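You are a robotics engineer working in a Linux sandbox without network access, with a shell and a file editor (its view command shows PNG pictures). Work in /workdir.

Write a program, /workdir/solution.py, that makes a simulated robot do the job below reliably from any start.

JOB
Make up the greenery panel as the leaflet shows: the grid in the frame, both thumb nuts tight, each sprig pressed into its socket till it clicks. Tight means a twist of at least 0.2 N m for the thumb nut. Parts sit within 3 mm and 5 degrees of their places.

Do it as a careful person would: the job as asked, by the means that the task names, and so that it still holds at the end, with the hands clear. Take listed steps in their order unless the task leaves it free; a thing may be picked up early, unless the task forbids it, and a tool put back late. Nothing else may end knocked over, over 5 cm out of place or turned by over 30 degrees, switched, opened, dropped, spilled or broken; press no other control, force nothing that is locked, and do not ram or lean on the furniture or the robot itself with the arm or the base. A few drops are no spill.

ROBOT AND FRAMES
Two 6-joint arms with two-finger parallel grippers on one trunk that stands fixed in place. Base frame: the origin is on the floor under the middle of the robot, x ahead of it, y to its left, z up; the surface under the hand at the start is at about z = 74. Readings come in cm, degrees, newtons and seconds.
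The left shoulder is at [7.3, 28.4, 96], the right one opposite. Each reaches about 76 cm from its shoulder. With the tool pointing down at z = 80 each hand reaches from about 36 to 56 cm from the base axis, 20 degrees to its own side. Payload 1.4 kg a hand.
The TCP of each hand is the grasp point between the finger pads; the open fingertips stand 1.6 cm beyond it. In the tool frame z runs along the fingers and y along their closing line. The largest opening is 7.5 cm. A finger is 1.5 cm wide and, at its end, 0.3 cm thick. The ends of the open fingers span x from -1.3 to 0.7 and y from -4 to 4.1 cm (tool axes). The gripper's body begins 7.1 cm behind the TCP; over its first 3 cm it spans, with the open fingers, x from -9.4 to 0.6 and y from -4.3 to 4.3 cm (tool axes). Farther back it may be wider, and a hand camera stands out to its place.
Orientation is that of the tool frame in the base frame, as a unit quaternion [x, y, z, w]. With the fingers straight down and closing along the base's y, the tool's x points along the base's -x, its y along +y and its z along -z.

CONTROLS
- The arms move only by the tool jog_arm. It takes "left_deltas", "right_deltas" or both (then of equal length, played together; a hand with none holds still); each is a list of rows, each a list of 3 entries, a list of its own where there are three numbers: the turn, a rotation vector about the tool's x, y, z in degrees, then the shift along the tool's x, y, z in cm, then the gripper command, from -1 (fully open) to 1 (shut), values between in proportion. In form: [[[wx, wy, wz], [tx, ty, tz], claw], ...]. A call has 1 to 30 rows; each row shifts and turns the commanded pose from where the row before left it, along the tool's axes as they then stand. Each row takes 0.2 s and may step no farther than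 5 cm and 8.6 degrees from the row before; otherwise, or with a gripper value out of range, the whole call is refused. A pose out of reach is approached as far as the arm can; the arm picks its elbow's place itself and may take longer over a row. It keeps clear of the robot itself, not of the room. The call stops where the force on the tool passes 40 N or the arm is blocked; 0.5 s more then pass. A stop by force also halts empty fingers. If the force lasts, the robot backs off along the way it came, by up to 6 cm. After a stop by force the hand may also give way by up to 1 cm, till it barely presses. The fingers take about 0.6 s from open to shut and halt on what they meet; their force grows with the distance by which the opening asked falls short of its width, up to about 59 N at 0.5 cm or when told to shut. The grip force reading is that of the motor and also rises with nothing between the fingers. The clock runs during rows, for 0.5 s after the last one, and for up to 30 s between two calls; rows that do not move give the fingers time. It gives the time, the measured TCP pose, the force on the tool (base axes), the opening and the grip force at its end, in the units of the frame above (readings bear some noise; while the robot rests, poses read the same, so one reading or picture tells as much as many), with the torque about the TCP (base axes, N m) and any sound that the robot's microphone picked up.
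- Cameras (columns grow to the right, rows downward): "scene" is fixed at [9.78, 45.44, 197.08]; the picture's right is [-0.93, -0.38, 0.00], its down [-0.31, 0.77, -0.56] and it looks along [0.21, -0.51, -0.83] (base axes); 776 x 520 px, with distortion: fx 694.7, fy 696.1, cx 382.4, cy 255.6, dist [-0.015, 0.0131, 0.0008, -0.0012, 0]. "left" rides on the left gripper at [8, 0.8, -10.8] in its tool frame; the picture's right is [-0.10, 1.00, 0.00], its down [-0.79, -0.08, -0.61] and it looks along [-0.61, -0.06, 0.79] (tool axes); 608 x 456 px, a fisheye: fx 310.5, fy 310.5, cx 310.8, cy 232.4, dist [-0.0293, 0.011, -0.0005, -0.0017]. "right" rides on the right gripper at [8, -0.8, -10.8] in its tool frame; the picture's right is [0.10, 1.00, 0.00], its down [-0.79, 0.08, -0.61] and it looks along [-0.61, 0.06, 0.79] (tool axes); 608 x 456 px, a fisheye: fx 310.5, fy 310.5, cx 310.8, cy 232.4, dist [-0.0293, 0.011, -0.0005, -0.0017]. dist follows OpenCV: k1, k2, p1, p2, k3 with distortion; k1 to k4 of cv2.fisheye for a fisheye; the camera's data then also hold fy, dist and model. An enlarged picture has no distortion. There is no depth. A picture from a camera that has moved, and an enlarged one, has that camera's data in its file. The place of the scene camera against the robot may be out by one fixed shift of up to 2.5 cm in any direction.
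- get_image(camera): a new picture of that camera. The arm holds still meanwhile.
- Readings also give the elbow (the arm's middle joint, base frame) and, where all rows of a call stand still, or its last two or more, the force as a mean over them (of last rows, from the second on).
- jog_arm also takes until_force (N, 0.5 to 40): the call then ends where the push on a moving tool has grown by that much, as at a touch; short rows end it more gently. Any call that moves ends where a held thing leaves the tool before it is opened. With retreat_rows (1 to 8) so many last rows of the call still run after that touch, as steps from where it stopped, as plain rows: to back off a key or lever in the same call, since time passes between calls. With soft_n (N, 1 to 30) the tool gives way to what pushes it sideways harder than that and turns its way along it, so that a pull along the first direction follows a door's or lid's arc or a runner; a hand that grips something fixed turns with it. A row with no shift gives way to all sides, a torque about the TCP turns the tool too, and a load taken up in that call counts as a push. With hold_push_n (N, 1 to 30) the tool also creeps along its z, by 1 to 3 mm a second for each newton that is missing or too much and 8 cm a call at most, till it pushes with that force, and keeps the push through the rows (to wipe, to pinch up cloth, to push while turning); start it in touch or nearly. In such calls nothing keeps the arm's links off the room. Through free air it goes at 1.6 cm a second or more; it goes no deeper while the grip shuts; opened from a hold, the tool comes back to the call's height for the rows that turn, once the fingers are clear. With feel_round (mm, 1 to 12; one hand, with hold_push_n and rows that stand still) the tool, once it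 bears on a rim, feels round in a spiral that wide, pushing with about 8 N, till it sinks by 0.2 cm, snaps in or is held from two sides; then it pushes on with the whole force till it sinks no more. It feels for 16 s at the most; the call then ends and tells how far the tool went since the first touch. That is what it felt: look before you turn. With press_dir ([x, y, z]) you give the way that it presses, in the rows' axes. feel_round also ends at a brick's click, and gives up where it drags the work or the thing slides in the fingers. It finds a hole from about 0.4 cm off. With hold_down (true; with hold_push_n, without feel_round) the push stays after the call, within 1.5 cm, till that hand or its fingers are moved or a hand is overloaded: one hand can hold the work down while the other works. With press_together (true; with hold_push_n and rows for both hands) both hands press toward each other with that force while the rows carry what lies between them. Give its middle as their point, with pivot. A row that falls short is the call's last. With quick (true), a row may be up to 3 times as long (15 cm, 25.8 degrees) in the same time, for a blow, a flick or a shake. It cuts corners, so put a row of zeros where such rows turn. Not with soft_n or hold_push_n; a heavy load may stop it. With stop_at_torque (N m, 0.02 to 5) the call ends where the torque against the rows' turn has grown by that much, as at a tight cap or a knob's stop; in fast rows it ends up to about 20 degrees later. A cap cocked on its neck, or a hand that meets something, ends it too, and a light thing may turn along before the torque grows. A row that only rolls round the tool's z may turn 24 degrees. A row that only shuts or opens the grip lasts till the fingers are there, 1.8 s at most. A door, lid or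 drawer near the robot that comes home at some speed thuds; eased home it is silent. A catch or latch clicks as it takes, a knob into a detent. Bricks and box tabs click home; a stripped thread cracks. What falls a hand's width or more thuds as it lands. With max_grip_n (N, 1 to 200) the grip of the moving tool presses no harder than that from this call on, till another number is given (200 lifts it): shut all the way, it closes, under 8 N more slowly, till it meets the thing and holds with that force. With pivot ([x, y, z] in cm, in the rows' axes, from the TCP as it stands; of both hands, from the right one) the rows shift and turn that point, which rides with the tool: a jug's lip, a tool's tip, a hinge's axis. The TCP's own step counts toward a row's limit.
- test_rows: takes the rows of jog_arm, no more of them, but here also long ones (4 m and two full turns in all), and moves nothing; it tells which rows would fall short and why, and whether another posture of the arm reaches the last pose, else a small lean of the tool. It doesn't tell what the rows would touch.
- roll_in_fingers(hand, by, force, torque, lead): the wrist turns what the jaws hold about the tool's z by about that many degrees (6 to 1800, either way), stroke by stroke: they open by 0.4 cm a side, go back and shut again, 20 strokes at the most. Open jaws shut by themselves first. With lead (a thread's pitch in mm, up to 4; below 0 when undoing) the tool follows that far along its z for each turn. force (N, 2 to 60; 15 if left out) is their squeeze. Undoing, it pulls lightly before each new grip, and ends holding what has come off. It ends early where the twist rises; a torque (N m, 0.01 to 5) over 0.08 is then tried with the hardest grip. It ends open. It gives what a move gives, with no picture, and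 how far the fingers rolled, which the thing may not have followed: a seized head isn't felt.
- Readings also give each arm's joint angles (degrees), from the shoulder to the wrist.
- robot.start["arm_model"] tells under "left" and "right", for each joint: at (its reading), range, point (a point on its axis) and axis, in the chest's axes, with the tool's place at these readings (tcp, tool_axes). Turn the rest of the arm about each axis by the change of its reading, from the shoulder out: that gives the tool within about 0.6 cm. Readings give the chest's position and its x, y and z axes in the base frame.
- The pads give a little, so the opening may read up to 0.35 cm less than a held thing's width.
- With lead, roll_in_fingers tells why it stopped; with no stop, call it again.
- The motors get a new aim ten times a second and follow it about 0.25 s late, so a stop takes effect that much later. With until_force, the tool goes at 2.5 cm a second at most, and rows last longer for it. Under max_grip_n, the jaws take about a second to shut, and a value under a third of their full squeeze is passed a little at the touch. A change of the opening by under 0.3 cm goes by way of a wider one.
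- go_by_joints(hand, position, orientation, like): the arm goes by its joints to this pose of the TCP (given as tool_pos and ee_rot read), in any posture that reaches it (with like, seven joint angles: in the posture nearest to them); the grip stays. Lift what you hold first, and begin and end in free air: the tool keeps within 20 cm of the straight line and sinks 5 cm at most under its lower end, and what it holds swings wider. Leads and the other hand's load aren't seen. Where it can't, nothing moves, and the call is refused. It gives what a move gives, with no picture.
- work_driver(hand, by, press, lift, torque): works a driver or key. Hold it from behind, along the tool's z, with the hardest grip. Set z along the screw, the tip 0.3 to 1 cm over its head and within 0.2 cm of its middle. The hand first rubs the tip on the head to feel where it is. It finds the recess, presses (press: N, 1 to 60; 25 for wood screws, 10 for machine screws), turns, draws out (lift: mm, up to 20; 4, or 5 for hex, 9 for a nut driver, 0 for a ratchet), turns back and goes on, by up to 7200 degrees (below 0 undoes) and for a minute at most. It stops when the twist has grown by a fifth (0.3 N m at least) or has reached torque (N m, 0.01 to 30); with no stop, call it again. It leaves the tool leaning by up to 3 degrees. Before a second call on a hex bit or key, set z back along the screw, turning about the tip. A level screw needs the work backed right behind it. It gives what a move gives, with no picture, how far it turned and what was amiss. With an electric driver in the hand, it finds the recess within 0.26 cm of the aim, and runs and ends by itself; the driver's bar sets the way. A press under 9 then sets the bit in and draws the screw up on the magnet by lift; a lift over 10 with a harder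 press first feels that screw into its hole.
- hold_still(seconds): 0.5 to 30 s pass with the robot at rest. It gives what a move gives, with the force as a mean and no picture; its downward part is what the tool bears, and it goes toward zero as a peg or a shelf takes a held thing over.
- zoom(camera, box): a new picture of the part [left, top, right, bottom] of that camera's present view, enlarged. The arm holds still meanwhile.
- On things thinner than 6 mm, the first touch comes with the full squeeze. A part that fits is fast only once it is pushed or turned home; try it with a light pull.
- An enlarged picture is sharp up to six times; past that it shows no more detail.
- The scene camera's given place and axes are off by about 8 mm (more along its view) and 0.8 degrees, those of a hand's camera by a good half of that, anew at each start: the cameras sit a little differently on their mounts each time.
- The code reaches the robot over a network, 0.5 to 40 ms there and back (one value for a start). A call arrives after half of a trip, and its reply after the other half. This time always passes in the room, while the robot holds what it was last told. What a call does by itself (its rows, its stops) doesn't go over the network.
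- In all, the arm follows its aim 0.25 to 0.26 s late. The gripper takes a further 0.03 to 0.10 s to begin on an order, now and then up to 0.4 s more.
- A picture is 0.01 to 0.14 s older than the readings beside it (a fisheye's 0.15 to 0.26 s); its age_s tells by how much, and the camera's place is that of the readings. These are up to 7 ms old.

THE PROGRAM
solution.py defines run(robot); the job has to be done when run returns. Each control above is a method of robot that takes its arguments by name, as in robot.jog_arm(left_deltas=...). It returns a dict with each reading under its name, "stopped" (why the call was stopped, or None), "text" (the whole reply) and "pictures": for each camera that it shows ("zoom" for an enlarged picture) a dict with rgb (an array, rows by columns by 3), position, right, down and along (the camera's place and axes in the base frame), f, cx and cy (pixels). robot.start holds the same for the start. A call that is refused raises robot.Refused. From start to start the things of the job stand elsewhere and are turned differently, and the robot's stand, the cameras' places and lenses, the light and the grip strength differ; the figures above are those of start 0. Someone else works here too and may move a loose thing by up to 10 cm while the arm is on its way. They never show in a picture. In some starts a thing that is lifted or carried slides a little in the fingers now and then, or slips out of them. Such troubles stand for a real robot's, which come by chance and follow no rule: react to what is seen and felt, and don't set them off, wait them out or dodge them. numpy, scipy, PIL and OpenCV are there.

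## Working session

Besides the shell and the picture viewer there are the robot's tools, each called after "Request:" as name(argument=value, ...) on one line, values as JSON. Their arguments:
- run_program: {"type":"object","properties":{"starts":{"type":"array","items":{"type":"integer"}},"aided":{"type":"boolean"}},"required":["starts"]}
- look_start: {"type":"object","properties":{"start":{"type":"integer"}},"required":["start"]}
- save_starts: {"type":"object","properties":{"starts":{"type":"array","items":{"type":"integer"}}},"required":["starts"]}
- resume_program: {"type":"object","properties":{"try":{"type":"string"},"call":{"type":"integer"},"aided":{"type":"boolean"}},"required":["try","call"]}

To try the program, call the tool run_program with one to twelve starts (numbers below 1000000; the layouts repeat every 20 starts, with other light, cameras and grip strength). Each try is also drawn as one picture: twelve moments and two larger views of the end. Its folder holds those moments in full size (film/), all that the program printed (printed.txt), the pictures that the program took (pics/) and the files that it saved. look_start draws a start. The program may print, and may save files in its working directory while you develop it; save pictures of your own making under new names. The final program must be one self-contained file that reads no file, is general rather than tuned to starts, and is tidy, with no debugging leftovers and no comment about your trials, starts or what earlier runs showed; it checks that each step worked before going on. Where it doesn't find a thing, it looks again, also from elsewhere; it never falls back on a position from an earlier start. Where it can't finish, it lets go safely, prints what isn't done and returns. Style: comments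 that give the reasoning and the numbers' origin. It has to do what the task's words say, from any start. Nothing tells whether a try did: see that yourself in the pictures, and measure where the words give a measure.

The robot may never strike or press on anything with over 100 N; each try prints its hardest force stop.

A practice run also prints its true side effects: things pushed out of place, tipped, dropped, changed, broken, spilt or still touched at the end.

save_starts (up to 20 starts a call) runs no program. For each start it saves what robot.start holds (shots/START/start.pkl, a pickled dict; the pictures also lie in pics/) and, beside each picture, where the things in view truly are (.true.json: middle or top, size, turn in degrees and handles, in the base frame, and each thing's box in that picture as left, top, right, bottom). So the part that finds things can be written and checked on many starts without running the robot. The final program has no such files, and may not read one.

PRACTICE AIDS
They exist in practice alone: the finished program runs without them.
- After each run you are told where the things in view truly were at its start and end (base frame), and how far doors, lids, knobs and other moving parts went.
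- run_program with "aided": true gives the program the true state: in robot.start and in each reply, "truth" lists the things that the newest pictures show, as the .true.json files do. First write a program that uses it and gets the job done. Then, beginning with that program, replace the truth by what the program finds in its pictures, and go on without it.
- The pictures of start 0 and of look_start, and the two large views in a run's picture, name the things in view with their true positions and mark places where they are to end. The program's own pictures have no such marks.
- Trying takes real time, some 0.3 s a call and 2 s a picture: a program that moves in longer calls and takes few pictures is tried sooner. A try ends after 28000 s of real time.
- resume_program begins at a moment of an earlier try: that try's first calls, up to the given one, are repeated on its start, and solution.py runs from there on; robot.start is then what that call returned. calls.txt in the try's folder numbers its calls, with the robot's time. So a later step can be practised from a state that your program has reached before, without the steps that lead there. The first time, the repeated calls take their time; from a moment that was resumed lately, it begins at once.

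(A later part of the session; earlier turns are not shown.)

```bash
cd /workdir && cat src/85_handle.py
```

```text
# ---------------------------------------------------------------------------
# Handling nuts and sprigs
# ---------------------------------------------------------------------------

# How each is handled: where its head's middle lies in the tool frame, the jaws' opening before
# the grip, how far the hand hovers from it, the tilts at which it may be left on the table, and
# the hand's leans for fitting it. Only from 20 degrees on does the camera see a sprig's stem.
Manner = namedtuple("Manner", "hold opening hover rests leans best_lean")
NUT_MANNER = Manner(np.array([0.05, 0, 0.85]), 3.6, 2.5, (0, 20, 90, 110), range(-36, 50, 12), 12)
SPRIG_MANNER = Manner(np.array([-0.3, 0, 0.3]), 5.6, 4.5, (SPRIG_REST, 66, 90, 100, 136), range(20, 70, 8), 28)
PINCH = np.array([0.0, 0.0, 1.0])  # the middle of the fingertips' flat ends, in the tool frame
SQUEEZE = 40                       # N; neither part is harmed, and a ball turns less in a firm grip
REGRIP = 7                         # the cost of laying a thing down and taking it again

# A way to take a thing; grip is the hand's pose in the thing's frame.
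Plan = namedtuple("Plan", "cost arm thing grip")


def manner(kind):
    return NUT_MANNER if kind == NUT else SPRIG_MANNER


def grips(kind, leans, sides):
    """Hand poses round a thing in its own frame, a row of all headings for each lean and sideways tilt."""
    lean, side, heading = lattice(leans, [0] if kind == NUT else sides, HEADINGS).T.reshape(3, -1, len(HEADINGS))
    R = about(2, heading) @ about(0, side) @ hand_axes(0, lean)
    return pose(R, -R @ manner(kind).hold)


def lean_of(poses):
    return atan2d(-poses[..., 2, 0], -poses[..., 2, 2])


def awkwardness(kind, poses):
    """A cost for hand poses on an upright thing that stray from the best lean or tilt sideways."""
    return np.abs(lean_of(poses) - manner(kind).best_lean) / 16 + 5 * np.abs(poses[..., 2, 1])


def backed(T, distance):
    """Tool poses drawn back as steeply upward as the fingers can slide past what lies between them."""
    return shift(distance * unit(UP - T[..., 2:3, 1] * T[..., :3, 1])) @ T


def resting_height(kind, tilt):
    """How high the head's middle is when a thing at this tilt touches the table."""
    if kind == NUT:
        head, foot_radius = 0.6 * abs(cosd(tilt)) + kind.radius * sind(tilt), NECK_RADIUS
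    else:
        head, foot_radius = WHITE.radius, STEM_RADIUS
    return max(head, kind.height * cosd(tilt) + foot_radius * sind(tilt))


def least_tilt(kind, grips):
    """How nearly upright a thing in these grips can be laid down. At the table the hand can lean from -26 to 50."""
    rests, lean = np.array([*manner(kind).rests, 180]), lean_of(grips)
    return rests[np.searchsorted(rests, np.abs(lean - np.clip(lean, -26, 50)))] - rests[0]


class Handler(Cell):
    held = in_hand = None          # the nut or sprig in the busy hand, and its pose in the tool frame
    lost = None                    # one that has just left the fingers

    # -- Finding ------------------------------------------------------------

    def recognise(self, pics, thing, within, least=LIKELY):
        """Put a thing where the pictures show one of its kind that no other accounts for."""
        others = [other.centre for other in self.things if other is not thing]
        low, high = np.clip(thing.centre[:2] + [[-within], [within]], WORK_LOW, WORK_HIGH)
        found = [(score - 0.02 * min(norm(place - thing.centre), 8), place)
                 for score, place in find_heads(pics, thing.kind, low, high + 0.1, self.planted)
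                 if score > least and all(norm(place - other) > 2.8 for other in others)]
        if found:
            thing.centre = max(found, key=lambda candidate: candidate[0])[1]
        return bool(found)

    def search(self, thing):
        if not self.recognise(self.look_round(), thing, np.inf):
            self.things.remove(thing)
            raise Trouble(f"a {thing.kind.name} is nowhere to be seen")

    def locate(self, arm, thing):
        """Measure a loose thing's place and axis in close views; False if it was elsewhere."""
        expected = thing.centre
        views = ((pic, arm.zoom(expected, 6)) for pic in self.views(arm, expected, 19, 4, (0, 15, 30, 45)))
        first = list(itertools.islice(views, 2))
        pics, zooms = [view[0] for view in first], [view[1] for view in first]
        if not self.recognise(pics, thing, 13):
            self.search(thing)
            return False
        for other in self.things:      # someone may have moved a neighbour, by up to 10 cm
            if not other.fitted and 0 < norm(other.centre - thing.centre) < 16:
                if head_scores(pics, other.kind, other.centre[None])[0] < 0.2:
                    self.recognise(pics, other, 11, CERTAIN)
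        if norm((thing.centre - expected)[:2]) > 2.2:
            log('MOVED', expected, thing.centre)
            if thing.kind != NUT and any(np.abs(apply(inv(self.frame.T), thing.centre)[:2]) > FRAME_INNER):
                self.halt(arm, thing)
            return False
        measure = self.measure_nut if thing.kind == NUT else partial(self.measure_sprig, thing.kind)
        fit = measure(zooms, thing.centre)
        if fit.T[2, 2] < cosd(10) or fit.support < 0.6:     # a fallen or unclear one has to be seen from more sides
            fit = measure(zooms + [view[1] for view in views], fit.T[:3, 3])
        thing.centre, thing.axis = fit.T[:3, 3], UP if fit.T[2, 2] > cosd(10) else fit.T[:3, 2]
        if thing.kind != NUT and thing.centre[2] < TABLE + 2.7 and abs(thing.axis[2] - cosd(SPRIG_REST)) < 0.15:
            thing.axis = sind(SPRIG_REST) * unit(thing.axis * [1, 1, 0]) + cosd(SPRIG_REST) * UP
        log('located', thing.kind.name, thing.centre, thing.axis, fit.support)
        return fit.support > 0.35

    def halt(self, arm, thing):
        """Watch a sprig that has moved. If it is rolling, stop it between the fingers: by itself it hardly slows."""
        G = grips(thing.kind, (10, 28, 46), [0]).reshape(-1, 4, 4)
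        speed = ZERO
        for _ in range(6):
            poses = shift(thing.centre + 4 * speed) @ G       # about 4 s pass till the fingers can close there
            cost = self.cost(arm, raised(poses, 6), FULL_GAP, thing) + norm(norm((G - arm.T)[:, :3, :3]))
            cost += np.minimum(self.cost(arm, poses, FULL_GAP, thing), 4)
            if cost.min() > 10:
                return
            self.travel(arm, raised(poses[cost.argmin()], 6))
            sightings = [self.spot(arm, thing), self.spot(arm, thing)]
            if None in sightings:
                return
            (before, then), (place, now) = sightings
            speed = (place - before) / (now - then)
            log('speed', speed, place)
            if norm(speed) < 0.12:
                return
            T = shift(place + 2 * speed) @ G[cost.argmin()]
            if norm((T - arm.T)[:2, 3]) < 4 and self.cost(arm, T[None], FULL_GAP, thing)[0] < 6:
                arm.follow([raised(T, 4), T])
                arm.shut(SQUEEZE)
                log('HALTED', arm.gap)
                thing.centre, speed = apply(arm.T, SPRIG_MANNER.hold), ZERO
                self.set_free(arm, thing.kind)

    def spot(self, arm, thing):
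        """Where a sprig is if it lies on the table, and the time; None if the camera does not show it."""
        arm.pause(3)
        pic = arm.look()
        if not self.recognise([pic], thing, 9):
            return None
        guess = shift(pic.on_plane(pic.project(thing.centre), TABLE + WHITE.radius))
        return fit_near([pic], Head(thing.kind), guess, (0, 0), 1, 0, (0.9, 0.6, 0.5)).T[:3, 3], arm.reply["time_s"]

    @staticmethod
    def measure_nut(zooms, centre):
        axes = [UP, -UP, *(about(2, HEADINGS[::3]) @ [1, 0, 0])]
        return max((fit_near(zooms, Nut, pose(swing(UP, axis), centre), (10, 0), 1, 1, (1.0, 0.6, 0.3, 0.2))
                    for axis in axes), key=lambda fit: fit.support + 0.1 * fit.T[2, 2])

    @staticmethod
    def measure_sprig(kind, zooms, centre):
        head = fit_near(zooms, Head(kind), shift(centre), (0, 0), 1, 1, (1.2, 0.8, 0.6))
        centre = head.T[:3, 3]
        scores = stem_scores(zooms, kind, centre) + 0.05 * DIRECTIONS[:, 2]
        log('stem', scores[0], scores.max(), DIRECTIONS[scores.argmax()])
        scores[0] = max(scores[0], 0) + 0.35      # most stand upright, and the holder hides the stem
        scores[centre[2] - kind.height * DIRECTIONS[:, 2] < TABLE - 0.8] = -np.inf
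        axis = DIRECTIONS[scores.argmax()]
        if axis[2] > cosd(10):
            return head
        head = fit_near(zooms, Head(kind), pose(swing(UP, axis), centre), (0, 0), 1, 1, (0.8, 0.6))
        stem = fit_stem(zooms, kind, head.T[:3, 3], scores)
        log('stem fit', stem.count, stem.support, stem.T[:3, 2], stem.x[3:])
        return stem if stem.support > 0.4 and stem.count > 30 else head

    # -- Choosing a grip ----------------------------------------------------

    def grip_cost(self, arm, poses, thing):
        """The cost of hand poses on a thing, with the way to and from them."""
        how = manner(thing.kind)
        return np.maximum(*(self.cost(arm, backed(poses, d), how.opening, thing) for d in (0, how.hover / 2)))

    def fitting_cost(self, arm, poses, thing, foot):
        """The cost of hand poses that hold a thing with its foot on a stud or socket."""
        sunk, leans = raised(poses, 0 if thing.kind == NUT else -STEM_LENGTH), manner(thing.kind).leans
        beyond = np.abs(lean_of(poses) - np.clip(lean_of(poses), leans[0] - 4, leans[-1] + 4))
        return self.grip_cost(arm, sunk, thing) + 6 * self.hidden(arm, poses, foot) + awkwardness(thing.kind, poses) + beyond

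    def plan(self, thing, foot):
        """The best way to take a thing whose foot is to go to a point.

        Where no grip suits both ends, one is chosen from which it can be laid down more handily.
        """
        how, goal, plans = manner(thing.kind), shift(foot + thing.kind.height * UP), []
        G = grips(thing.kind, how.leans, np.arange(-45, 50, 15))
        for arm in self.arms:
            cost = self.grip_cost(arm, thing.T @ G, thing) + self.hidden(arm, thing.T @ G, thing.centre)
            able = np.isfinite(cost.min(1))
            if able.any():
                cost[able] += self.fitting_cost(arm, goal @ G[able], thing, foot).min(1)[:, None]
                plans.append(Plan(cost.min(), arm, thing, G.reshape(-1, 4, 4)[cost.argmin()]))
        # Only the very fingertips get at a sprig that has fallen between planted ones.
        for side, hold, price in ((30, how.hold, REGRIP), (45, PINCH, REGRIP + 4)):
            G = grips(thing.kind, np.arange(-150, 210, 12), np.arange(-side, side + 1, 15)) @ shift(how.hold - hold)
            for arm in self.arms if all(plan.cost > price for plan in plans) else ():
                cost = (self.grip_cost(arm, thing.T @ G, thing) + awkwardness(thing.kind, G) / 4
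                        + least_tilt(thing.kind, G) / 25 + price)
                plans.append(Plan(cost.min(), arm, thing, G.reshape(-1, 4, 4)[cost.argmin()]))
        return min(plans, key=lambda plan: (plan.cost + (plan.arm is not self.busy),
                                            norm(thing.centre - shoulder(plan.arm.hand))))

    # -- Taking, carrying and laying down -----------------------------------

    def fetch(self, kind, foot):
        """End with a thing of this kind in a hand that can bring its foot to the point."""
        loose = [thing for thing in self.things if thing.kind == kind and not thing.fitted]
        if self.lost in loose:     # it may be rolling away
            loose, self.lost = [self.lost], None
        if not loose:
            loose = [Thing(kind, foot)]
            self.things += loose
            self.search(*loose)
        plan = min((self.plan(thing, foot) for thing in loose), key=lambda plan: plan.cost)
        for _ in range(5):
            self.pick_up(plan, foot)
            if self.is_mated(foot) or self.fitting_pose(foot)[0] < 12:
                return
            self.lay_down()
            plan = self.plan(plan.thing, foot)
        raise Trouble(f"no good grip on a {kind.name} was found")

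    def pick_up(self, plan, foot):
        thing = plan.thing
        for _ in range(8):
            arm = plan.arm
            self.study(arm)
            found = self.locate(arm, thing)
            plan = self.plan(thing, foot)
            log('plan', plan.cost, plan.arm.hand, -plan.grip[2, :3])
            if found and np.isinf(plan.cost):
                raise Trouble(f"a {thing.kind.name} is out of reach")
            neighbour = found and self.in_the_way(plan)
            if neighbour:
                log('ASIDE', neighbour.kind.name, neighbour.centre)
                self.pick_up(self.plan(neighbour, foot), foot)
                self.lay_down()
            elif found and plan.arm is arm and self.take(plan):
                if not self.is_mated(foot):     # one that has fallen into its place would lift the panel
                    arm.move_by(3 * self.way_out(thing), 0.7)
                    self.inspect()
                return
        raise Trouble(f"a {thing.kind.name} could not be gripped")

    def way_out(self, thing):
        """The direction in which to lift a thing: straight up, unless it lies under the heads of fitted sprigs."""
        ways = DIRECTIONS[DIRECTIONS[:, 2] > 0.45]
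        paths, cost = thing.centre + np.linspace(0.5, 3, 6)[:, None, None] * ways, -0.5 * ways[:, 2]
        for other in self.things:
            cost += other.fitted * np.maximum(other.kind.radius + thing.kind.radius - norm(paths - other.centre), 0).mean(0)
        return ways[cost.argmin()]

    def in_the_way(self, plan):
        """A standing sprig that the hand or a lower thing would brush: toppled, it may roll off the table."""
        thing = plan.thing
        hand = apply(thing.T @ plan.grip, hand_points(plan.arm.hand, manner(thing.kind).opening)[0])
        for other in self.things:
            if not other.fitted and other.kind != NUT and other.centre[2] > max(thing.centre[2] + 0.8, TABLE + 3):
                gaps = [norm(centre - other.centre) - radius - 0.4 for centre, radius in thing.balls()]
                if min(*gaps, norm(hand - other.centre).min()) < other.kind.radius + 0.3:
                    return other
        return None

    def take(self, plan):
        """Grip a thing; False if it is no longer where it was seen."""
        arm, thing, how = plan.arm, plan.thing, manner(plan.thing.kind)
        shape, reaches = (Nut, (0.6, 0.3, 0.2)) if thing.kind == NUT else (Head(thing.kind), (0.9, 0.6, 0.5))
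        arm.set_gap(how.opening)
        self.travel(arm, backed(thing.T @ plan.grip, how.hover))
        for hovering in (True, False):     # a look from just above it, and one when it is between the fingers
            fit = fit_near([arm.zoom(thing.centre, 4.5)], shape, thing.T, (0, 0), 0.25, 0.15, reaches)
            log('take', fit.support, fit.x[3:])
            if fit.support > 0.35:
                thing.centre = fit.T[:3, 3]
            elif hovering:         # if only its background hides it, it will show from another side
                self.blocked.append(thing.T @ plan.grip)
                return False
            T = thing.T @ plan.grip
            T = raised(T, max(0, TABLE + 0.2 - apply(T, hand_points(arm.hand, how.opening)[0])[:, 2].min()))
            if not (arm.settle(T) if self.clearance(arm, T, how.opening, thing) > 0.5 else arm.feel_to(T)):
                self.blocked.append(T)
                arm.move(backed(T, how.hover))
                return False
        arm.clicked = False
        arm.shut(SQUEEZE)
        log('gap', arm.gap, apply(inv(arm.T), thing.centre))
        if arm.gap < 1.3 * thing.kind.radius:
            self.release(arm, how)
            return False
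        self.things.remove(thing)
        self.held, self.in_hand = thing, inv(arm.T) @ thing.T
        self.in_hand[1, 3] = 0     # the jaws centre it
        return True

    def release(self, arm, how):
        """Open the jaws and draw the hand back; what it held is noted where it is left."""
        if self.held:
            T = arm.T @ self.in_hand
            self.held.centre, self.held.axis = T[:3, 3], T[:3, 2]
            self.things.append(self.held)
            self.held = None
        arm.set_gap(how.opening)
        arm.move(backed(arm.T, how.hover))

    def check_grip(self):
        if self.busy.gap < 1.3 * self.held.kind.radius:
            raise Trouble(f"a {self.held.kind.name} slipped out of the fingers")

    def inspect(self):
        """Measure how the held thing lies in the hand, as it may have slid; gives the picture."""
        self.check_grip()
        arm, kind, T = self.busy, self.held.kind, self.busy.T
        pic = arm.zoom(apply(T @ self.in_hand, -1.4 * UP), kind.radius + 2.3)

        def fit_in_hand(shape, spread, reaches, turn=0):
            H = pose(about(1, turn) @ self.in_hand[:3, :3], self.in_hand[:3, 3])
            fit = Fit([pic], shape, lambda x: T @ pose(rot(x[:3]) @ H[:3, :3], H[:3, 3] + x[3:]), spread, reaches)
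            log(' inhand', fit.count, fit.support, fit.x)
            return fit

        if kind == NUT:
            fit = fit_in_hand(Nut, [1, 6, 0, 0.2, 0.1, 0.2], (0.6, 0.3, 0.2, 0.12))
            others = (fit_in_hand(Nut, [1, 12, 0, 0.4, 0.1, 0.4], (1.2, 0.6, 0.3, 0.2, 0.12), turn)
                      for turn in range(-45, 50, 15))
        else:
            head = fit_in_hand(Head(kind), [0, 0, 0, 0.3, 0.01, 0.3], (0.9, 0.6, 0.5))
            if head.support > 0.3:
                self.in_hand = inv(T) @ head.T
            # The leaves leave the head's middle in doubt by 0.1 cm, which must not be taken for a tilt.
            fit = fit_in_hand(Stem(kind), [4, 2, 4, 0.12, 0.06, 0.12], (0.5, 0.4, 0.25, 0.15, 0.1))
            centre = apply(T, self.in_hand[:3, 3])
            others = (fit_stem([pic], kind, centre, stem_scores([pic], kind, centre) + 0.1 * DIRECTIONS @ axis)
                      for axis in [fit.T[:3, 2]])
        if fit.support < (0.7 if kind == NUT else 0.55):      # it is not as it seemed: look for it all round
            other = max(others, key=lambda other: other.support)
            log(' OTHER', other.count, other.support, angle_between(other.T[:3, 2], fit.T[:3, 2]))
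            if other.support > fit.support + 0.1 and other.count > fit.count:
                fit = other
        if fit.support > 0.4 and fit.count >= 12:
            self.in_hand = inv(T) @ fit.T
        return pic

    def upright(self, R, foot):
        """The hand pose nearest to the axes R that stands the held thing upright on a point."""
        R = swing(R @ self.in_hand[:3, 2], UP) @ R
        return pose(R, foot - R @ apply(self.in_hand, -self.held.kind.height * UP))

    def fitting_pose(self, foot):
        """The cheapest hand pose that stands the held thing on a stud or socket, after its cost."""
        poses = pose(about(2, HEADINGS), foot) @ self.upright(self.busy.T[:3, :3], ZERO)
        cost = self.fitting_cost(self.busy, poses, self.held, foot) - self.busy.margin(poses) / 50
        return cost.min(), poses[cost.argmin()]

    def carry(self, goal):
        kind = self.held.kind
        self.travel(self.busy, goal, apply(self.in_hand, [-kind.height * UP, *kind.radius * DIRECTIONS[::100]]))
        self.check_grip()

    def held_foot(self):
        return apply(self.busy.T @ self.in_hand, -self.held.kind.height * UP)

    def is_mated(self, target):
        """Whether the held thing stands on a stud or in a socket; beside one, its foot is 0.9 cm or more off."""
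        offset = self.held_foot() - target
        return norm(offset[:2]) < 0.55 and offset[2] < 0 and (self.busy.T @ self.in_hand)[2, 2] > cosd(15)

    def mate(self, target, find, depth):
        """Bring the held thing's foot onto a stud or into a socket, till it has sunk by depth.

        That needs it within 0.2 cm, so find(picture, target) measures the target in the same
        picture as the thing. Gives the target as last measured.
        """
        arm = self.busy
        if self.is_mated(target):
            return target
        self.carry(raised(self.fitting_pose(target)[1], 0.9))
        for _ in range(5):
            target = find(self.inspect(), target)
            T = self.upright(arm.T[:3, :3], target)
            sight = unit(target - (T @ arm.errors.mount())[:3, 3])
            T = shift(-0.06 * unit(sight * [1, 1, 0])) @ T      # as it lands it skids away from the camera
            arm.settle(raised(T, 0.55))
            arm.ease_down(raised(T, -0.9), 7)
            log(' sunk', (arm.T - T)[:3, 3], arm.value('wrist_force'))
            height = arm.T[2, 3] - T[2, 3]
            if height > -depth:
                arm.feel_round(2)
                log(' felt', (arm.T - T)[:3, 3], arm.value('wrist_force'))
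            self.check_grip()
            if T[2, 3] - arm.T[2, 3] > depth or arm.clicked:
                return target
            # If it met the rim early, its foot is farther from the camera than it seemed. 0.1 cm is the hand's give.
            self.in_hand[:3, 3] += np.clip((height + 0.1) / -sight[2], -0.4, 0.4) * sight @ T[:3, :3]
            log(' RIM', height)
            arm.move_by(1.2 * UP)
            arm.pause()
        raise Trouble(f"the {self.held.kind.name} does not go into place")

    def free_spots(self, arm):
        """Places on the table with room all round that are handy for the arm, 4 cm or more apart."""
        spots, space = self.room.cells[::4, ::4].reshape(-1, 3), self.room.elbow_room[::4, ::4].ravel()
        for other in self.things:
            space = np.minimum(space, norm(spots[:, :2] - other.centre[:2]) - other.kind.radius)
        merit = (np.minimum(space, 8) - np.maximum(np.abs(norm((spots - shoulder(arm.hand))[:, :2]) - 38) - 8, 0) / 3
                 - norm(spots - self.grid.T[:3, 3]) / 30)
        for _ in range(5):
            best = merit.argmax()
            yield spots[best], space[best]
            merit[norm(spots - spots[best]) < 3.9] = -np.inf

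    def lay_down(self):
        """Lay the held thing on a free part of the table, so that it is easy to take again.

        A sprig that rests on its stem can only roll round the tip, within 6.5 cm of that.
        """
        arm, thing, how = self.busy, self.held, manner(self.held.kind)
        on_panel = raised(self.grid.T, STUD_TOP + thing.kind.height) @ grips(thing.kind, [28], [0])
        handicaps = {taker: min(self.cost(taker, on_panel, how.opening).min(), 3) for taker in self.arms}
        turns, options = about(2, HEADINGS[::2]), []
        for (spot, space), tilt in itertools.product(self.free_spots(arm), how.rests):
            overhang = thing.kind.height * sind(tilt) if tilt < 90 else 0
            lying = pose(turns, spot) @ pose(about(1, tilt), [overhang, 0, resting_height(thing.kind, tilt)])
            poses = lying[:, None] @ pose(turns, ZERO) @ inv(self.in_hand)
            next_grips = lying @ grips(thing.kind, [tilt - 26], [0])[0, len(HEADINGS) // 2]
            again = np.min([self.grip_cost(taker, next_grips, thing) + more for taker, more in handicaps.items()], 0)
            cost = (self.grip_cost(arm, poses, thing) + tilt / 6 + 3 * np.abs(poses[..., 2, 1])
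                    + np.minimum(again, 8)[:, None] + 2 * max(7 - space, 0))
            options.append((cost.min(), poses.reshape(-1, 4, 4)[cost.argmin()]))
        cost, T = min(options, key=lambda option: option[0])
        log('lay', cost, (T @ self.in_hand)[:3, 3], (T @ self.in_hand)[:3, 2])
        if np.isinf(cost):
            raise Trouble(f"there is no place to lay the {thing.kind.name} down")
        self.carry(raised(T, 2.3))     # clear of the table even if its stem points down unseen
        arm.feel_to(raised(T, 0.8))
        arm.ease_down(raised(T, -0.7), 4)
        self.set_free(arm, thing.kind)

    def set_free(self, arm, kind):
        """Let go of a thing on the table; the barely opened fingers first stop any rolling."""
        for play in (0.6, 2.6):
            arm.set_gap(2 * kind.radius + play)
        self.release(arm, manner(kind)._replace(opening=arm.gap))
```

```bash
cd /workdir && cat src/90_job.py
```

```text
# ---------------------------------------------------------------------------
# The job
# ---------------------------------------------------------------------------

GRID_MANNER = Manner(PINCH, 3.0, 4.0, (0,), range(0, 50, 10), 0)
GRID_POINTS = lattice(np.linspace(-12.7, 12.7, 9), np.linspace(-8, 8, 6), [0])
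TIGHT = 0.38                           # N m: the 0.2 asked, and what friction may add to the reading


def pinch(heading, lean, foot):
    """Poses in which the fingertips hold an upright round thing and end level with its point foot."""
    R = hand_axes(heading, lean)
    drop = np.maximum(0.7 * sind(lean), -0.45 * sind(lean)) + 0.6 * cosd(lean)
    return pose(R, foot + np.multiply.outer(drop, UP) - R @ PINCH)


class Job(Handler):
    def __init__(self, robot):
        super().__init__(robot)
        self.studied, self.nuts, self.due = set(), {}, {}
        self.layer = None          # the arm that is calibrated on the frame and lays the grid
        self.mishaps = (Trouble, robot.Refused, ValueError)     # the last from a fit with nothing to go by

    def steps(self):
        """The leaflet's steps in their order."""
        yield "finding the parts", self.survey
        yield "the grid in the frame", self.seat_grid
        for number in range(NUT.count):
            yield f"{NUT.name} {number + 1}", partial(self.fasten, number)
        for kind in PLANTING:
            for number in range(kind.count):
                yield f"{kind.name} {number + 1}", partial(self.plant, kind, number)

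    def do(self):
        steps = list(self.steps())
        while steps and self.attempt(*steps[0], 6):
            del steps[0]
            checkpoint(self, len(steps))
        if self.busy:
            self.attempt("drawing back", partial(self.rest, self.busy), 3)
        print("Not done: " + ", ".join(name for name, _ in steps) if steps else "The panel is made up.")

    def attempt(self, name, step, times):
        for _ in range(times):
            try:
                log('==', name, self.arms[0].reply['time_s'], self.arms[1].reply['time_s'])
                step()
                return True
            except self.mishaps as trouble:
                print(f"{name}: {trouble}")
                log('TROUBLE', trouble)
                self.let_go()
                self.doubt_grid()
        return False

    def let_go(self):
        """Empty the hand safely after a step has gone wrong."""
        arm, thing = self.busy, self.held
        if thing:
            thing.fitted |= arm.clicked
        for _ in range(2):
            with suppress(*self.mishaps):
                if self.held and not thing.fitted:
                    self.check_grip()
                    self.lay_down()
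        if arm and arm.claw == 1:
            with suppress(*self.mishaps):
                if arm.gap > 0.5:      # there is no better place for it than right below
                    arm.lower(raised(arm.T, TABLE + 2 - arm.T[2, 3]), 6)
            with suppress(*self.mishaps):
                self.release(arm, manner(thing.kind) if thing else GRID_MANNER._replace(opening=max(arm.gap + 1.2, 3)))
            if thing:
                self.lost, thing.axis = thing, UP
                thing.centre[2] = TABLE + thing.kind.height + thing.fitted * (FRAME_FLOOR + SOCKET_TOP - STEM_LENGTH)

    # -- The grid -----------------------------------------------------------

    def plan_grid(self, grid):
        """The arm, its pose on one of the grid's sockets, and the grid's pose in the frame."""
        index, heading, lean = lattice(range(len(SOCKETS)), HEADINGS, GRID_MANNER.leans).T
        sockets = SOCKETS[index.astype(int)]
        poses = pinch(heading, lean, np.column_stack([sockets, np.full(len(index), BAR + 0.2)]))
        # Best is a grip at the middle, where the grid hangs level, with an eye to either side of the camera.
        awkward = lean / 15 + norm(sockets) / 2 + np.abs(cosd(heading))
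        plans = []
        for arm, turn in itertools.product(self.arms, (0, 180)):
            seat = flat_pose(0, 0, turn, FRAME_FLOOR)
            cost = awkward + sum(self.cost(arm, T @ poses, GRID_MANNER.opening) for T in (grid, self.frame.T @ seat))
            plans.append((cost.min() + 2 * (arm is not self.layer), arm, poses[cost.argmin()], seat))
        cost, *plan = min(plans, key=lambda plan: plan[0])
        if np.isinf(cost):
            raise Trouble("the grid is out of reach")
        return plan

    def locate_grid(self, arm, near):
        """The grid's pose, looked for near a pose and then everywhere."""
        for look in (lambda: self.views(arm, near[:3, 3], 27, 2), self.look_round):
            for pic in look():
                guesses = [near] + [match_from_above(pic, Grid, TABLE + z) for z in (0, FRAME_RIM)]
                fits = [fit for fit in (fit_panel(pic, Grid, guess) for guess in guesses) if fit]
                if fits:
                    return max(fits, key=lambda fit: fit.count).T
        raise Trouble("the grid is nowhere to be seen")

    def is_seated(self, grid):
        """Both eyes are round their studs and down on the back board; on a stud's top one is 1.8 cm higher."""
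        eyes = np.abs(apply(inv(self.frame.T) @ grid, [[STUD_X, 0, 0], [-STUD_X, 0, 0]]))
        log('eyes', eyes.ravel())
        return bool(np.all(np.abs(eyes - [STUD_X, 0, FRAME_FLOOR]) < [0.7, 0.7, 0.45]))

    def seat_grid(self):
        for _ in range(4):
            self.loose_grid = self.locate_grid(self.layer or self.plan_grid(self.loose_grid)[0], self.loose_grid)
            if self.is_seated(self.loose_grid):
                self.grid = Panel(Grid, self.loose_grid, TABLE + FRAME_FLOOR)
                return
            arm, grip, seat = self.plan_grid(self.loose_grid)
            if arm is not self.layer:
                self.calibrate(self.views(arm, self.frame.T[:3, 3], 27, 4), self.frame)
                self.layer = arm
            if self.take_grid(arm, grip):
                self.lay_grid(arm, inv(grip), seat)
        raise Trouble("the grid does not go down over the studs")

    def take_grid(self, arm, grip):
        arm.set_gap(GRID_MANNER.opening)
        self.travel(arm, raised(self.loose_grid @ grip, 5))
        for height in (1.8, 0):
            fit = fit_panel(arm.look(), Grid, self.loose_grid)
            if not fit:
                return False
            self.loose_grid = fit.T
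            arm.settle(raised(fit.T @ grip, height))
        arm.shut(200)
        if arm.gap < SOCKET_RADIUS:
            raise Trouble("the fingers missed the grid")
        arm.move_by(3 * UP, 0.7)
        arm.pause()
        return True

    def lay_grid(self, arm, in_hand, seat):
        """Carry the held grid to the frame and lower its eyes over the studs."""

        def held(pics):
            fit = fit_near(pics, Grid, arm.T @ in_hand, (4, 4), 0.5, 0.5, (1.0, 0.6, 0.35, 0.2, 0.12))
            log('held', fit.count, fit.support, fit.x)
            if arm.gap < SOCKET_RADIUS or fit.support < 0.35:
                raise Trouble("the grid slipped in the fingers")
            return inv(arm.T) @ fit.T

        in_hand, frame = held([arm.look()]), self.frame.T
        try:
            self.draw_out(arm, apply(arm.T @ in_hand, GRID_POINTS))
            self.travel(arm, raised(frame @ seat @ inv(in_hand), 3.2), apply(in_hand, GRID_POINTS))
            for attempt in range(8):
                zooms = [arm.zoom(apply(frame, [x, 0, STUD_TOP]), 3) for x in (STUD_X, -STUD_X)]
                in_hand = held([arm.look(), *zooms])
                # Two lines of sight fix the studs' place; their direction is known from the whole frame.
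                fit = fit_near(zooms, Studs, self.frame.T, (0, 0.1), 0.3, 0, (0.7, 0.4, 0.2, 0.1))
                log('studs', fit.count, fit.support, fit.x)
                if fit.support > 0.3:
                    frame = fit.T
                home = frame @ seat @ inv(in_hand)
                arm.settle(raised(home, STUD_TOP - FRAME_FLOOR + 0.3), 0.06, 0.25)
                log('settled', rotvec((arm.T @ inv(home))[:3, :3]), (arm.T - home)[:3, 3])
                # Every other look only brings the eyes close over the studs.
                if attempt % 2 and arm.feel_down(raised(home, -0.2)) < 0.6:
                    break
        finally:
            self.loose_grid = arm.T @ in_hand
        log('left', (arm.T - home)[:3, 3], arm.value('wrist_force'), arm.reply['stopped'])
        self.release(arm, GRID_MANNER)

    def draw_out(self, arm, points):
        """Bring the held grid out from under the robot's base plate, by the shortest way that leaves it room."""
        if self.room.top(points).max() >= PLATE_TOP:
            ways = lattice(range(-14, 15), range(-14, 15), [0])
            moved = points + ways[:, None]
            clash = np.maximum(self.skyline(moved, 0.5) - moved[..., 2], 0).max(1).reshape(29, 29)
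            arm.move_by(ways[np.argmin(5 * ndimage.maximum_filter(clash, 3).ravel() + norm(ways))])

    def study(self, arm):
        """Calibrate an arm on the seated grid before it first works there."""
        if arm in self.studied:
            return
        grid = self.grid
        grid.shape = PlantedGrid([apply(inv(grid.T), sprig.centre) for sprig in self.planted])
        pics = list(self.views(arm, grid.T[:3, 3], 24, 4, (0, 15, 30)))
        if self.planted and not self.studied:     # a pull on a sprig can leave the frame perched on one of its stops
            fit = fit_near(pics, grid.shape, grid.T, (3, 3), 2, 2, (1.5, 1.0, 0.6, 0.35, 0.2))
            log('perch', fit.support, fit.x)
            if fit.support > Grid.least_support and fit.x[5] > 0.35:
                grid.rest = grid.rest @ inv(grid.T) @ fit.T
        self.calibrate(pics, grid)
        self.sockets = [(apply(grid.T, [*xy, SOCKET_TOP - 0.6]), SOCKET_RADIUS + 0.1) for xy in SOCKETS]
        self.studied.add(arm)

    def nearness(self, point):
        """How near a point of the grid, as it was seated, is to the right arm's side, where most parts lie."""
        return -norm(apply(self.loose_grid, point) - shoulder("right"))

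    def doubt_grid(self):
        """Have the seated grid measured anew: the frame has a little play between its stops."""
        if self.studied:
            self.grid, self.studied = Panel(Grid, self.grid.T, TABLE + FRAME_FLOOR), set()

    def on_grid(self, arm, zoom, point):
        """Where a point of the seated grid lies, as the hand's camera sees it now."""
        fit = fit_near([arm.look(), zoom], Grid, self.grid.T, (0.15, 0.3), 0.2, 0.06, (0.5, 0.3, 0.2, 0.12))
        log(' grid', fit.count, fit.support, fit.x)
        return apply(fit.T, point)

    # -- The nuts -----------------------------------------------------------

    def fasten(self, number):
        """Fit a nut. The stud farther from the parts gets the first choice of nuts."""
        x = sorted((STUD_X, -STUD_X), key=lambda x: self.nearness([x, 0, 0]))[number]
        if x not in self.nuts:
            self.nuts[x] = self.set_nut(x)
        self.tighten(x)
        self.doubt_grid()

    def set_nut(self, x):
        """Put a nut on a stud, where it sinks by 0.38 cm before its thread begins."""
        top = [x, 0, STUD_TOP - FRAME_FLOOR]
        self.fetch(NUT, apply(self.grid.T, top))
        arm, nut = self.busy, self.held
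        stud = self.mate(apply(self.grid.T, top), lambda zoom, _: self.on_grid(arm, zoom, top), 0.24)
        if self.held_foot()[2] < stud[2] - 0.75:
            arm.move_by(2 * UP, 0.5)
            raise Trouble("the nut went down beside its stud")
        # Its thread is started while it is still pressed on; a loose nut is easily wiped off.
        turns = pose(about(2, np.arange(-8, -130, -8)), self.held_foot()) @ shift(-self.held_foot()) @ arm.T
        free = np.cumprod(self.cost(arm, turns, NUT_MANNER.opening) < 2.5).sum()
        arm.follow([arm.T, *turns[:free]], 4.5, 8.5)
        log('started', free, arm.value('wrist_force'), self.held_foot() - stud)
        self.release(arm, NUT_MANNER._replace(hover=0))
        nut.fitted, nut.axis, nut.centre = True, UP, stud + (EYE_TOP + NUT.height - top[2]) * UP
        return nut

    def stroke(self, arm, nut):
        """The hand poses of the longest clockwise stroke round a nut.

        At a lean of 12 degrees the wrist stays nearly over the nut; more lean reaches farther.
        """
        offset, strokes = nut.centre - shoulder(arm.hand), [(-np.inf, [])]
        headings = atan2d(offset[1], offset[0]) + np.arange(104, -105, -8)
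        for lean in (12, 0, 20, 28, 36):
            poses = pinch(headings, np.full(len(headings), lean), nut.centre - 0.4 * UP)
            runs, count = ndimage.label(self.cost(arm, raised(poses, 1), NUT_MANNER.opening, nut) < 2.5)
            strokes += [(np.sum(runs == run) - abs(lean - 12) / 4, poses[runs == run]) for run in range(1, count + 1)]
        return max(strokes, key=lambda stroke: stroke[0])[1]

    def tighten(self, x):
        """Run the nut down stroke by stroke (6.3 turns), then twist it tight in small steps."""
        nut = self.nuts[x]
        arm = max(self.arms, key=lambda arm: len(self.stroke(arm, nut)) * (1.5 if arm is self.busy else 1))
        self.study(arm)
        stroke = self.stroke(arm, nut)
        if len(stroke) < 6:
            raise Trouble("there is no room to turn the nut")
        log('stroke', len(stroke), stroke[0][:3, 2])

        def grip_afresh(force):
            arm.set_gap(NUT_MANNER.opening)
            arm.follow(stroke[norm((stroke - arm.T)[:, :3, 1]).argmin()::-1], 4.5, 8.5)
            arm.settle(stroke[0], 0.2)
            arm.shut(force)
            if arm.gap < NUT.radius:
                self.nuts.pop(x).fitted = False
                raise Trouble("the nut is not on its stud")

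        if norm(arm.T[:3, 3] - nut.centre) > 2.5:
            self.travel(arm, raised(stroke[0], 2.5))
        turned = 0
        while turned < 4500:
            grip_afresh(30)
            # The hand sinks with the nut, and at first presses it into its thread.
            sinking = np.linspace(0, 0.1, len(stroke) - 1) + 0.15 * (turned < 360)
            arm.follow(raised(stroke[1:], -sinking[:, None]), 4.5, 8.5, stop_at_torque=0.25)
            turned += 8 * (len(stroke) - 1)
            log(' turned', turned, arm.value('wrist_force'), arm.value('moment')[2], arm.gap, bool(arm.reply['stopped']))
            if arm.reply["stopped"] or turned > 2600:
                grip_afresh(200)
                if self.twist(arm, nut):
                    break
        else:
            raise Trouble("the nut does not get tight")
        self.release(arm, NUT_MANNER)
        if turned < 2000 and not self.is_down(arm, x):
            raise Trouble("the nut is not down on the grid")

    def is_down(self, arm, x):
        """Whether a nut is seen to lie on its eye; at the start of its thread it is 0.63 cm higher."""
        zoom = arm.zoom(self.nuts[x].centre, 4)
        seat = shift(self.on_grid(arm, zoom, [x, 0, EYE_TOP + NUT.height]))
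        fit = fit_near([zoom], Nut, seat, (1, 0), 0.01, 0.5, (0.6, 0.3, 0.2))
        log('nut', fit.support, fit.x)
        return fit.support > 0.35 and fit.x[5] < 0.45

    @staticmethod
    def twist(arm, nut):
        """Turn by 2 degrees at a time; True once the nut has twice in a row stood up to TIGHT."""
        step = pose(about(2, -2), nut.centre) @ shift(-nut.centre)
        torques = [0]
        for _ in range(18):
            arm.move(step @ arm.T)
            torques.append(arm.value("moment")[2])
            if min(torques[-2:]) > TIGHT:
                break
        log('twist', torques)
        return min(torques[-2:]) > TIGHT

    # -- The sprigs ---------------------------------------------------------

    def plant(self, kind, number):
        """Fit a sprig, and see that those before it are still fast.

        The sockets farthest from the parts come first, so that no sprig is later in the hand's way.
        """
        self.due[sorted(((*xy, SOCKET_TOP) for xy in PLANTING[kind]), key=self.nearness)[number]] = kind
        for _ in range(3):
            for arm in self.arms:
                for place in arm.pops:
                    self.secure(place)
                    arm.pops = [other for other in arm.pops if other is not place]
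            for top in self.due:
                if not self.sprig_in(top):
                    self.fill(top, self.due[top])
            if not any(arm.pops for arm in self.arms):
                return
        raise Trouble("a sprig keeps coming loose")

    def sprig_in(self, top):
        socket = apply(self.grid.T, top)
        return next((thing for thing in self.things if thing.fitted and norm((thing.centre - socket)[:2]) < 2), None)

    def secure(self, place):
        """Press the sprigs near a place where a catch let go, till one clicks or is found to have left its socket."""
        for top in sorted(filter(self.sprig_in, self.due), key=lambda top: norm(apply(self.grid.T, top) - place))[:4]:
            sprig, socket = self.sprig_in(top), apply(self.grid.T, top)
            plan = self.plan(sprig, socket)
            log('SECURE', sprig.kind.name, sprig.centre, plan.cost)
            sprig.fitted = self.take(plan) and self.is_mated(socket)
            was_loose = not sprig.fitted or self.press(plan.arm, socket)
            log('SECURED', sprig.fitted, was_loose)
            if self.held:
                self.release(plan.arm, SPRIG_MANNER)
            if was_loose:
                self.lost = sprig
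                break
        self.doubt_grid()

    def fill(self, top, kind):
        self.fetch(kind, apply(self.grid.T, top))
        arm = self.busy

        def find_socket(zoom, near):
            fit = fit_near([zoom], Socket, shift(near), (0, 0), 0.25, 0.04, (0.5, 0.3, 0.15, 0.1))
            log(' socket', fit.count, fit.support, fit.x[3:])
            return fit.T[:3, 3] if fit.support > 0.35 else near

        for _ in range(2):         # it may have gone down beside the socket
            if self.press(arm, self.mate(apply(self.grid.T, top), find_socket, 0.5)):
                self.held.fitted = True
                self.release(arm, SPRIG_MANNER._replace(opening=5.2))
                return
            arm.move_by(3.5 * UP, 0.5)
        raise Trouble(f"the {kind.name} does not click")

    def press(self, arm, socket):
        """Press the held sprig home; True if it has clicked, which takes about 7 N, more if the stem rubs."""
        for last in (False, True):
            home = self.upright(arm.T[:3, :3], [*self.held_foot()[:2], socket[2] - STEM_LENGTH])
            way_back = arm.ease_down(raised(home, -0.6), 18)
            log(' press', (arm.T - home)[:3, 3], rotvec((inv(home) @ arm.T)[:3, :3]), int(lean_of(home)), arm.value('wrist_force'), arm.clicked, len(way_back))
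            beside = arm.T[2, 3] < home[2, 3] - 0.42      # the hand's give at 18 N accounts for 0.3 cm
            arm.jog(way_back[:-3])
            if arm.clicked or beside or last:
                break
            arm.set_gap(arm.gap + 0.6)     # it leans in the socket, and rights itself when it is let go
            arm.shut(SQUEEZE)
            log(' RIGHTED', arm.clicked)
            self.check_grip()
        return arm.clicked


def run(robot):
    Job(robot).do()
```

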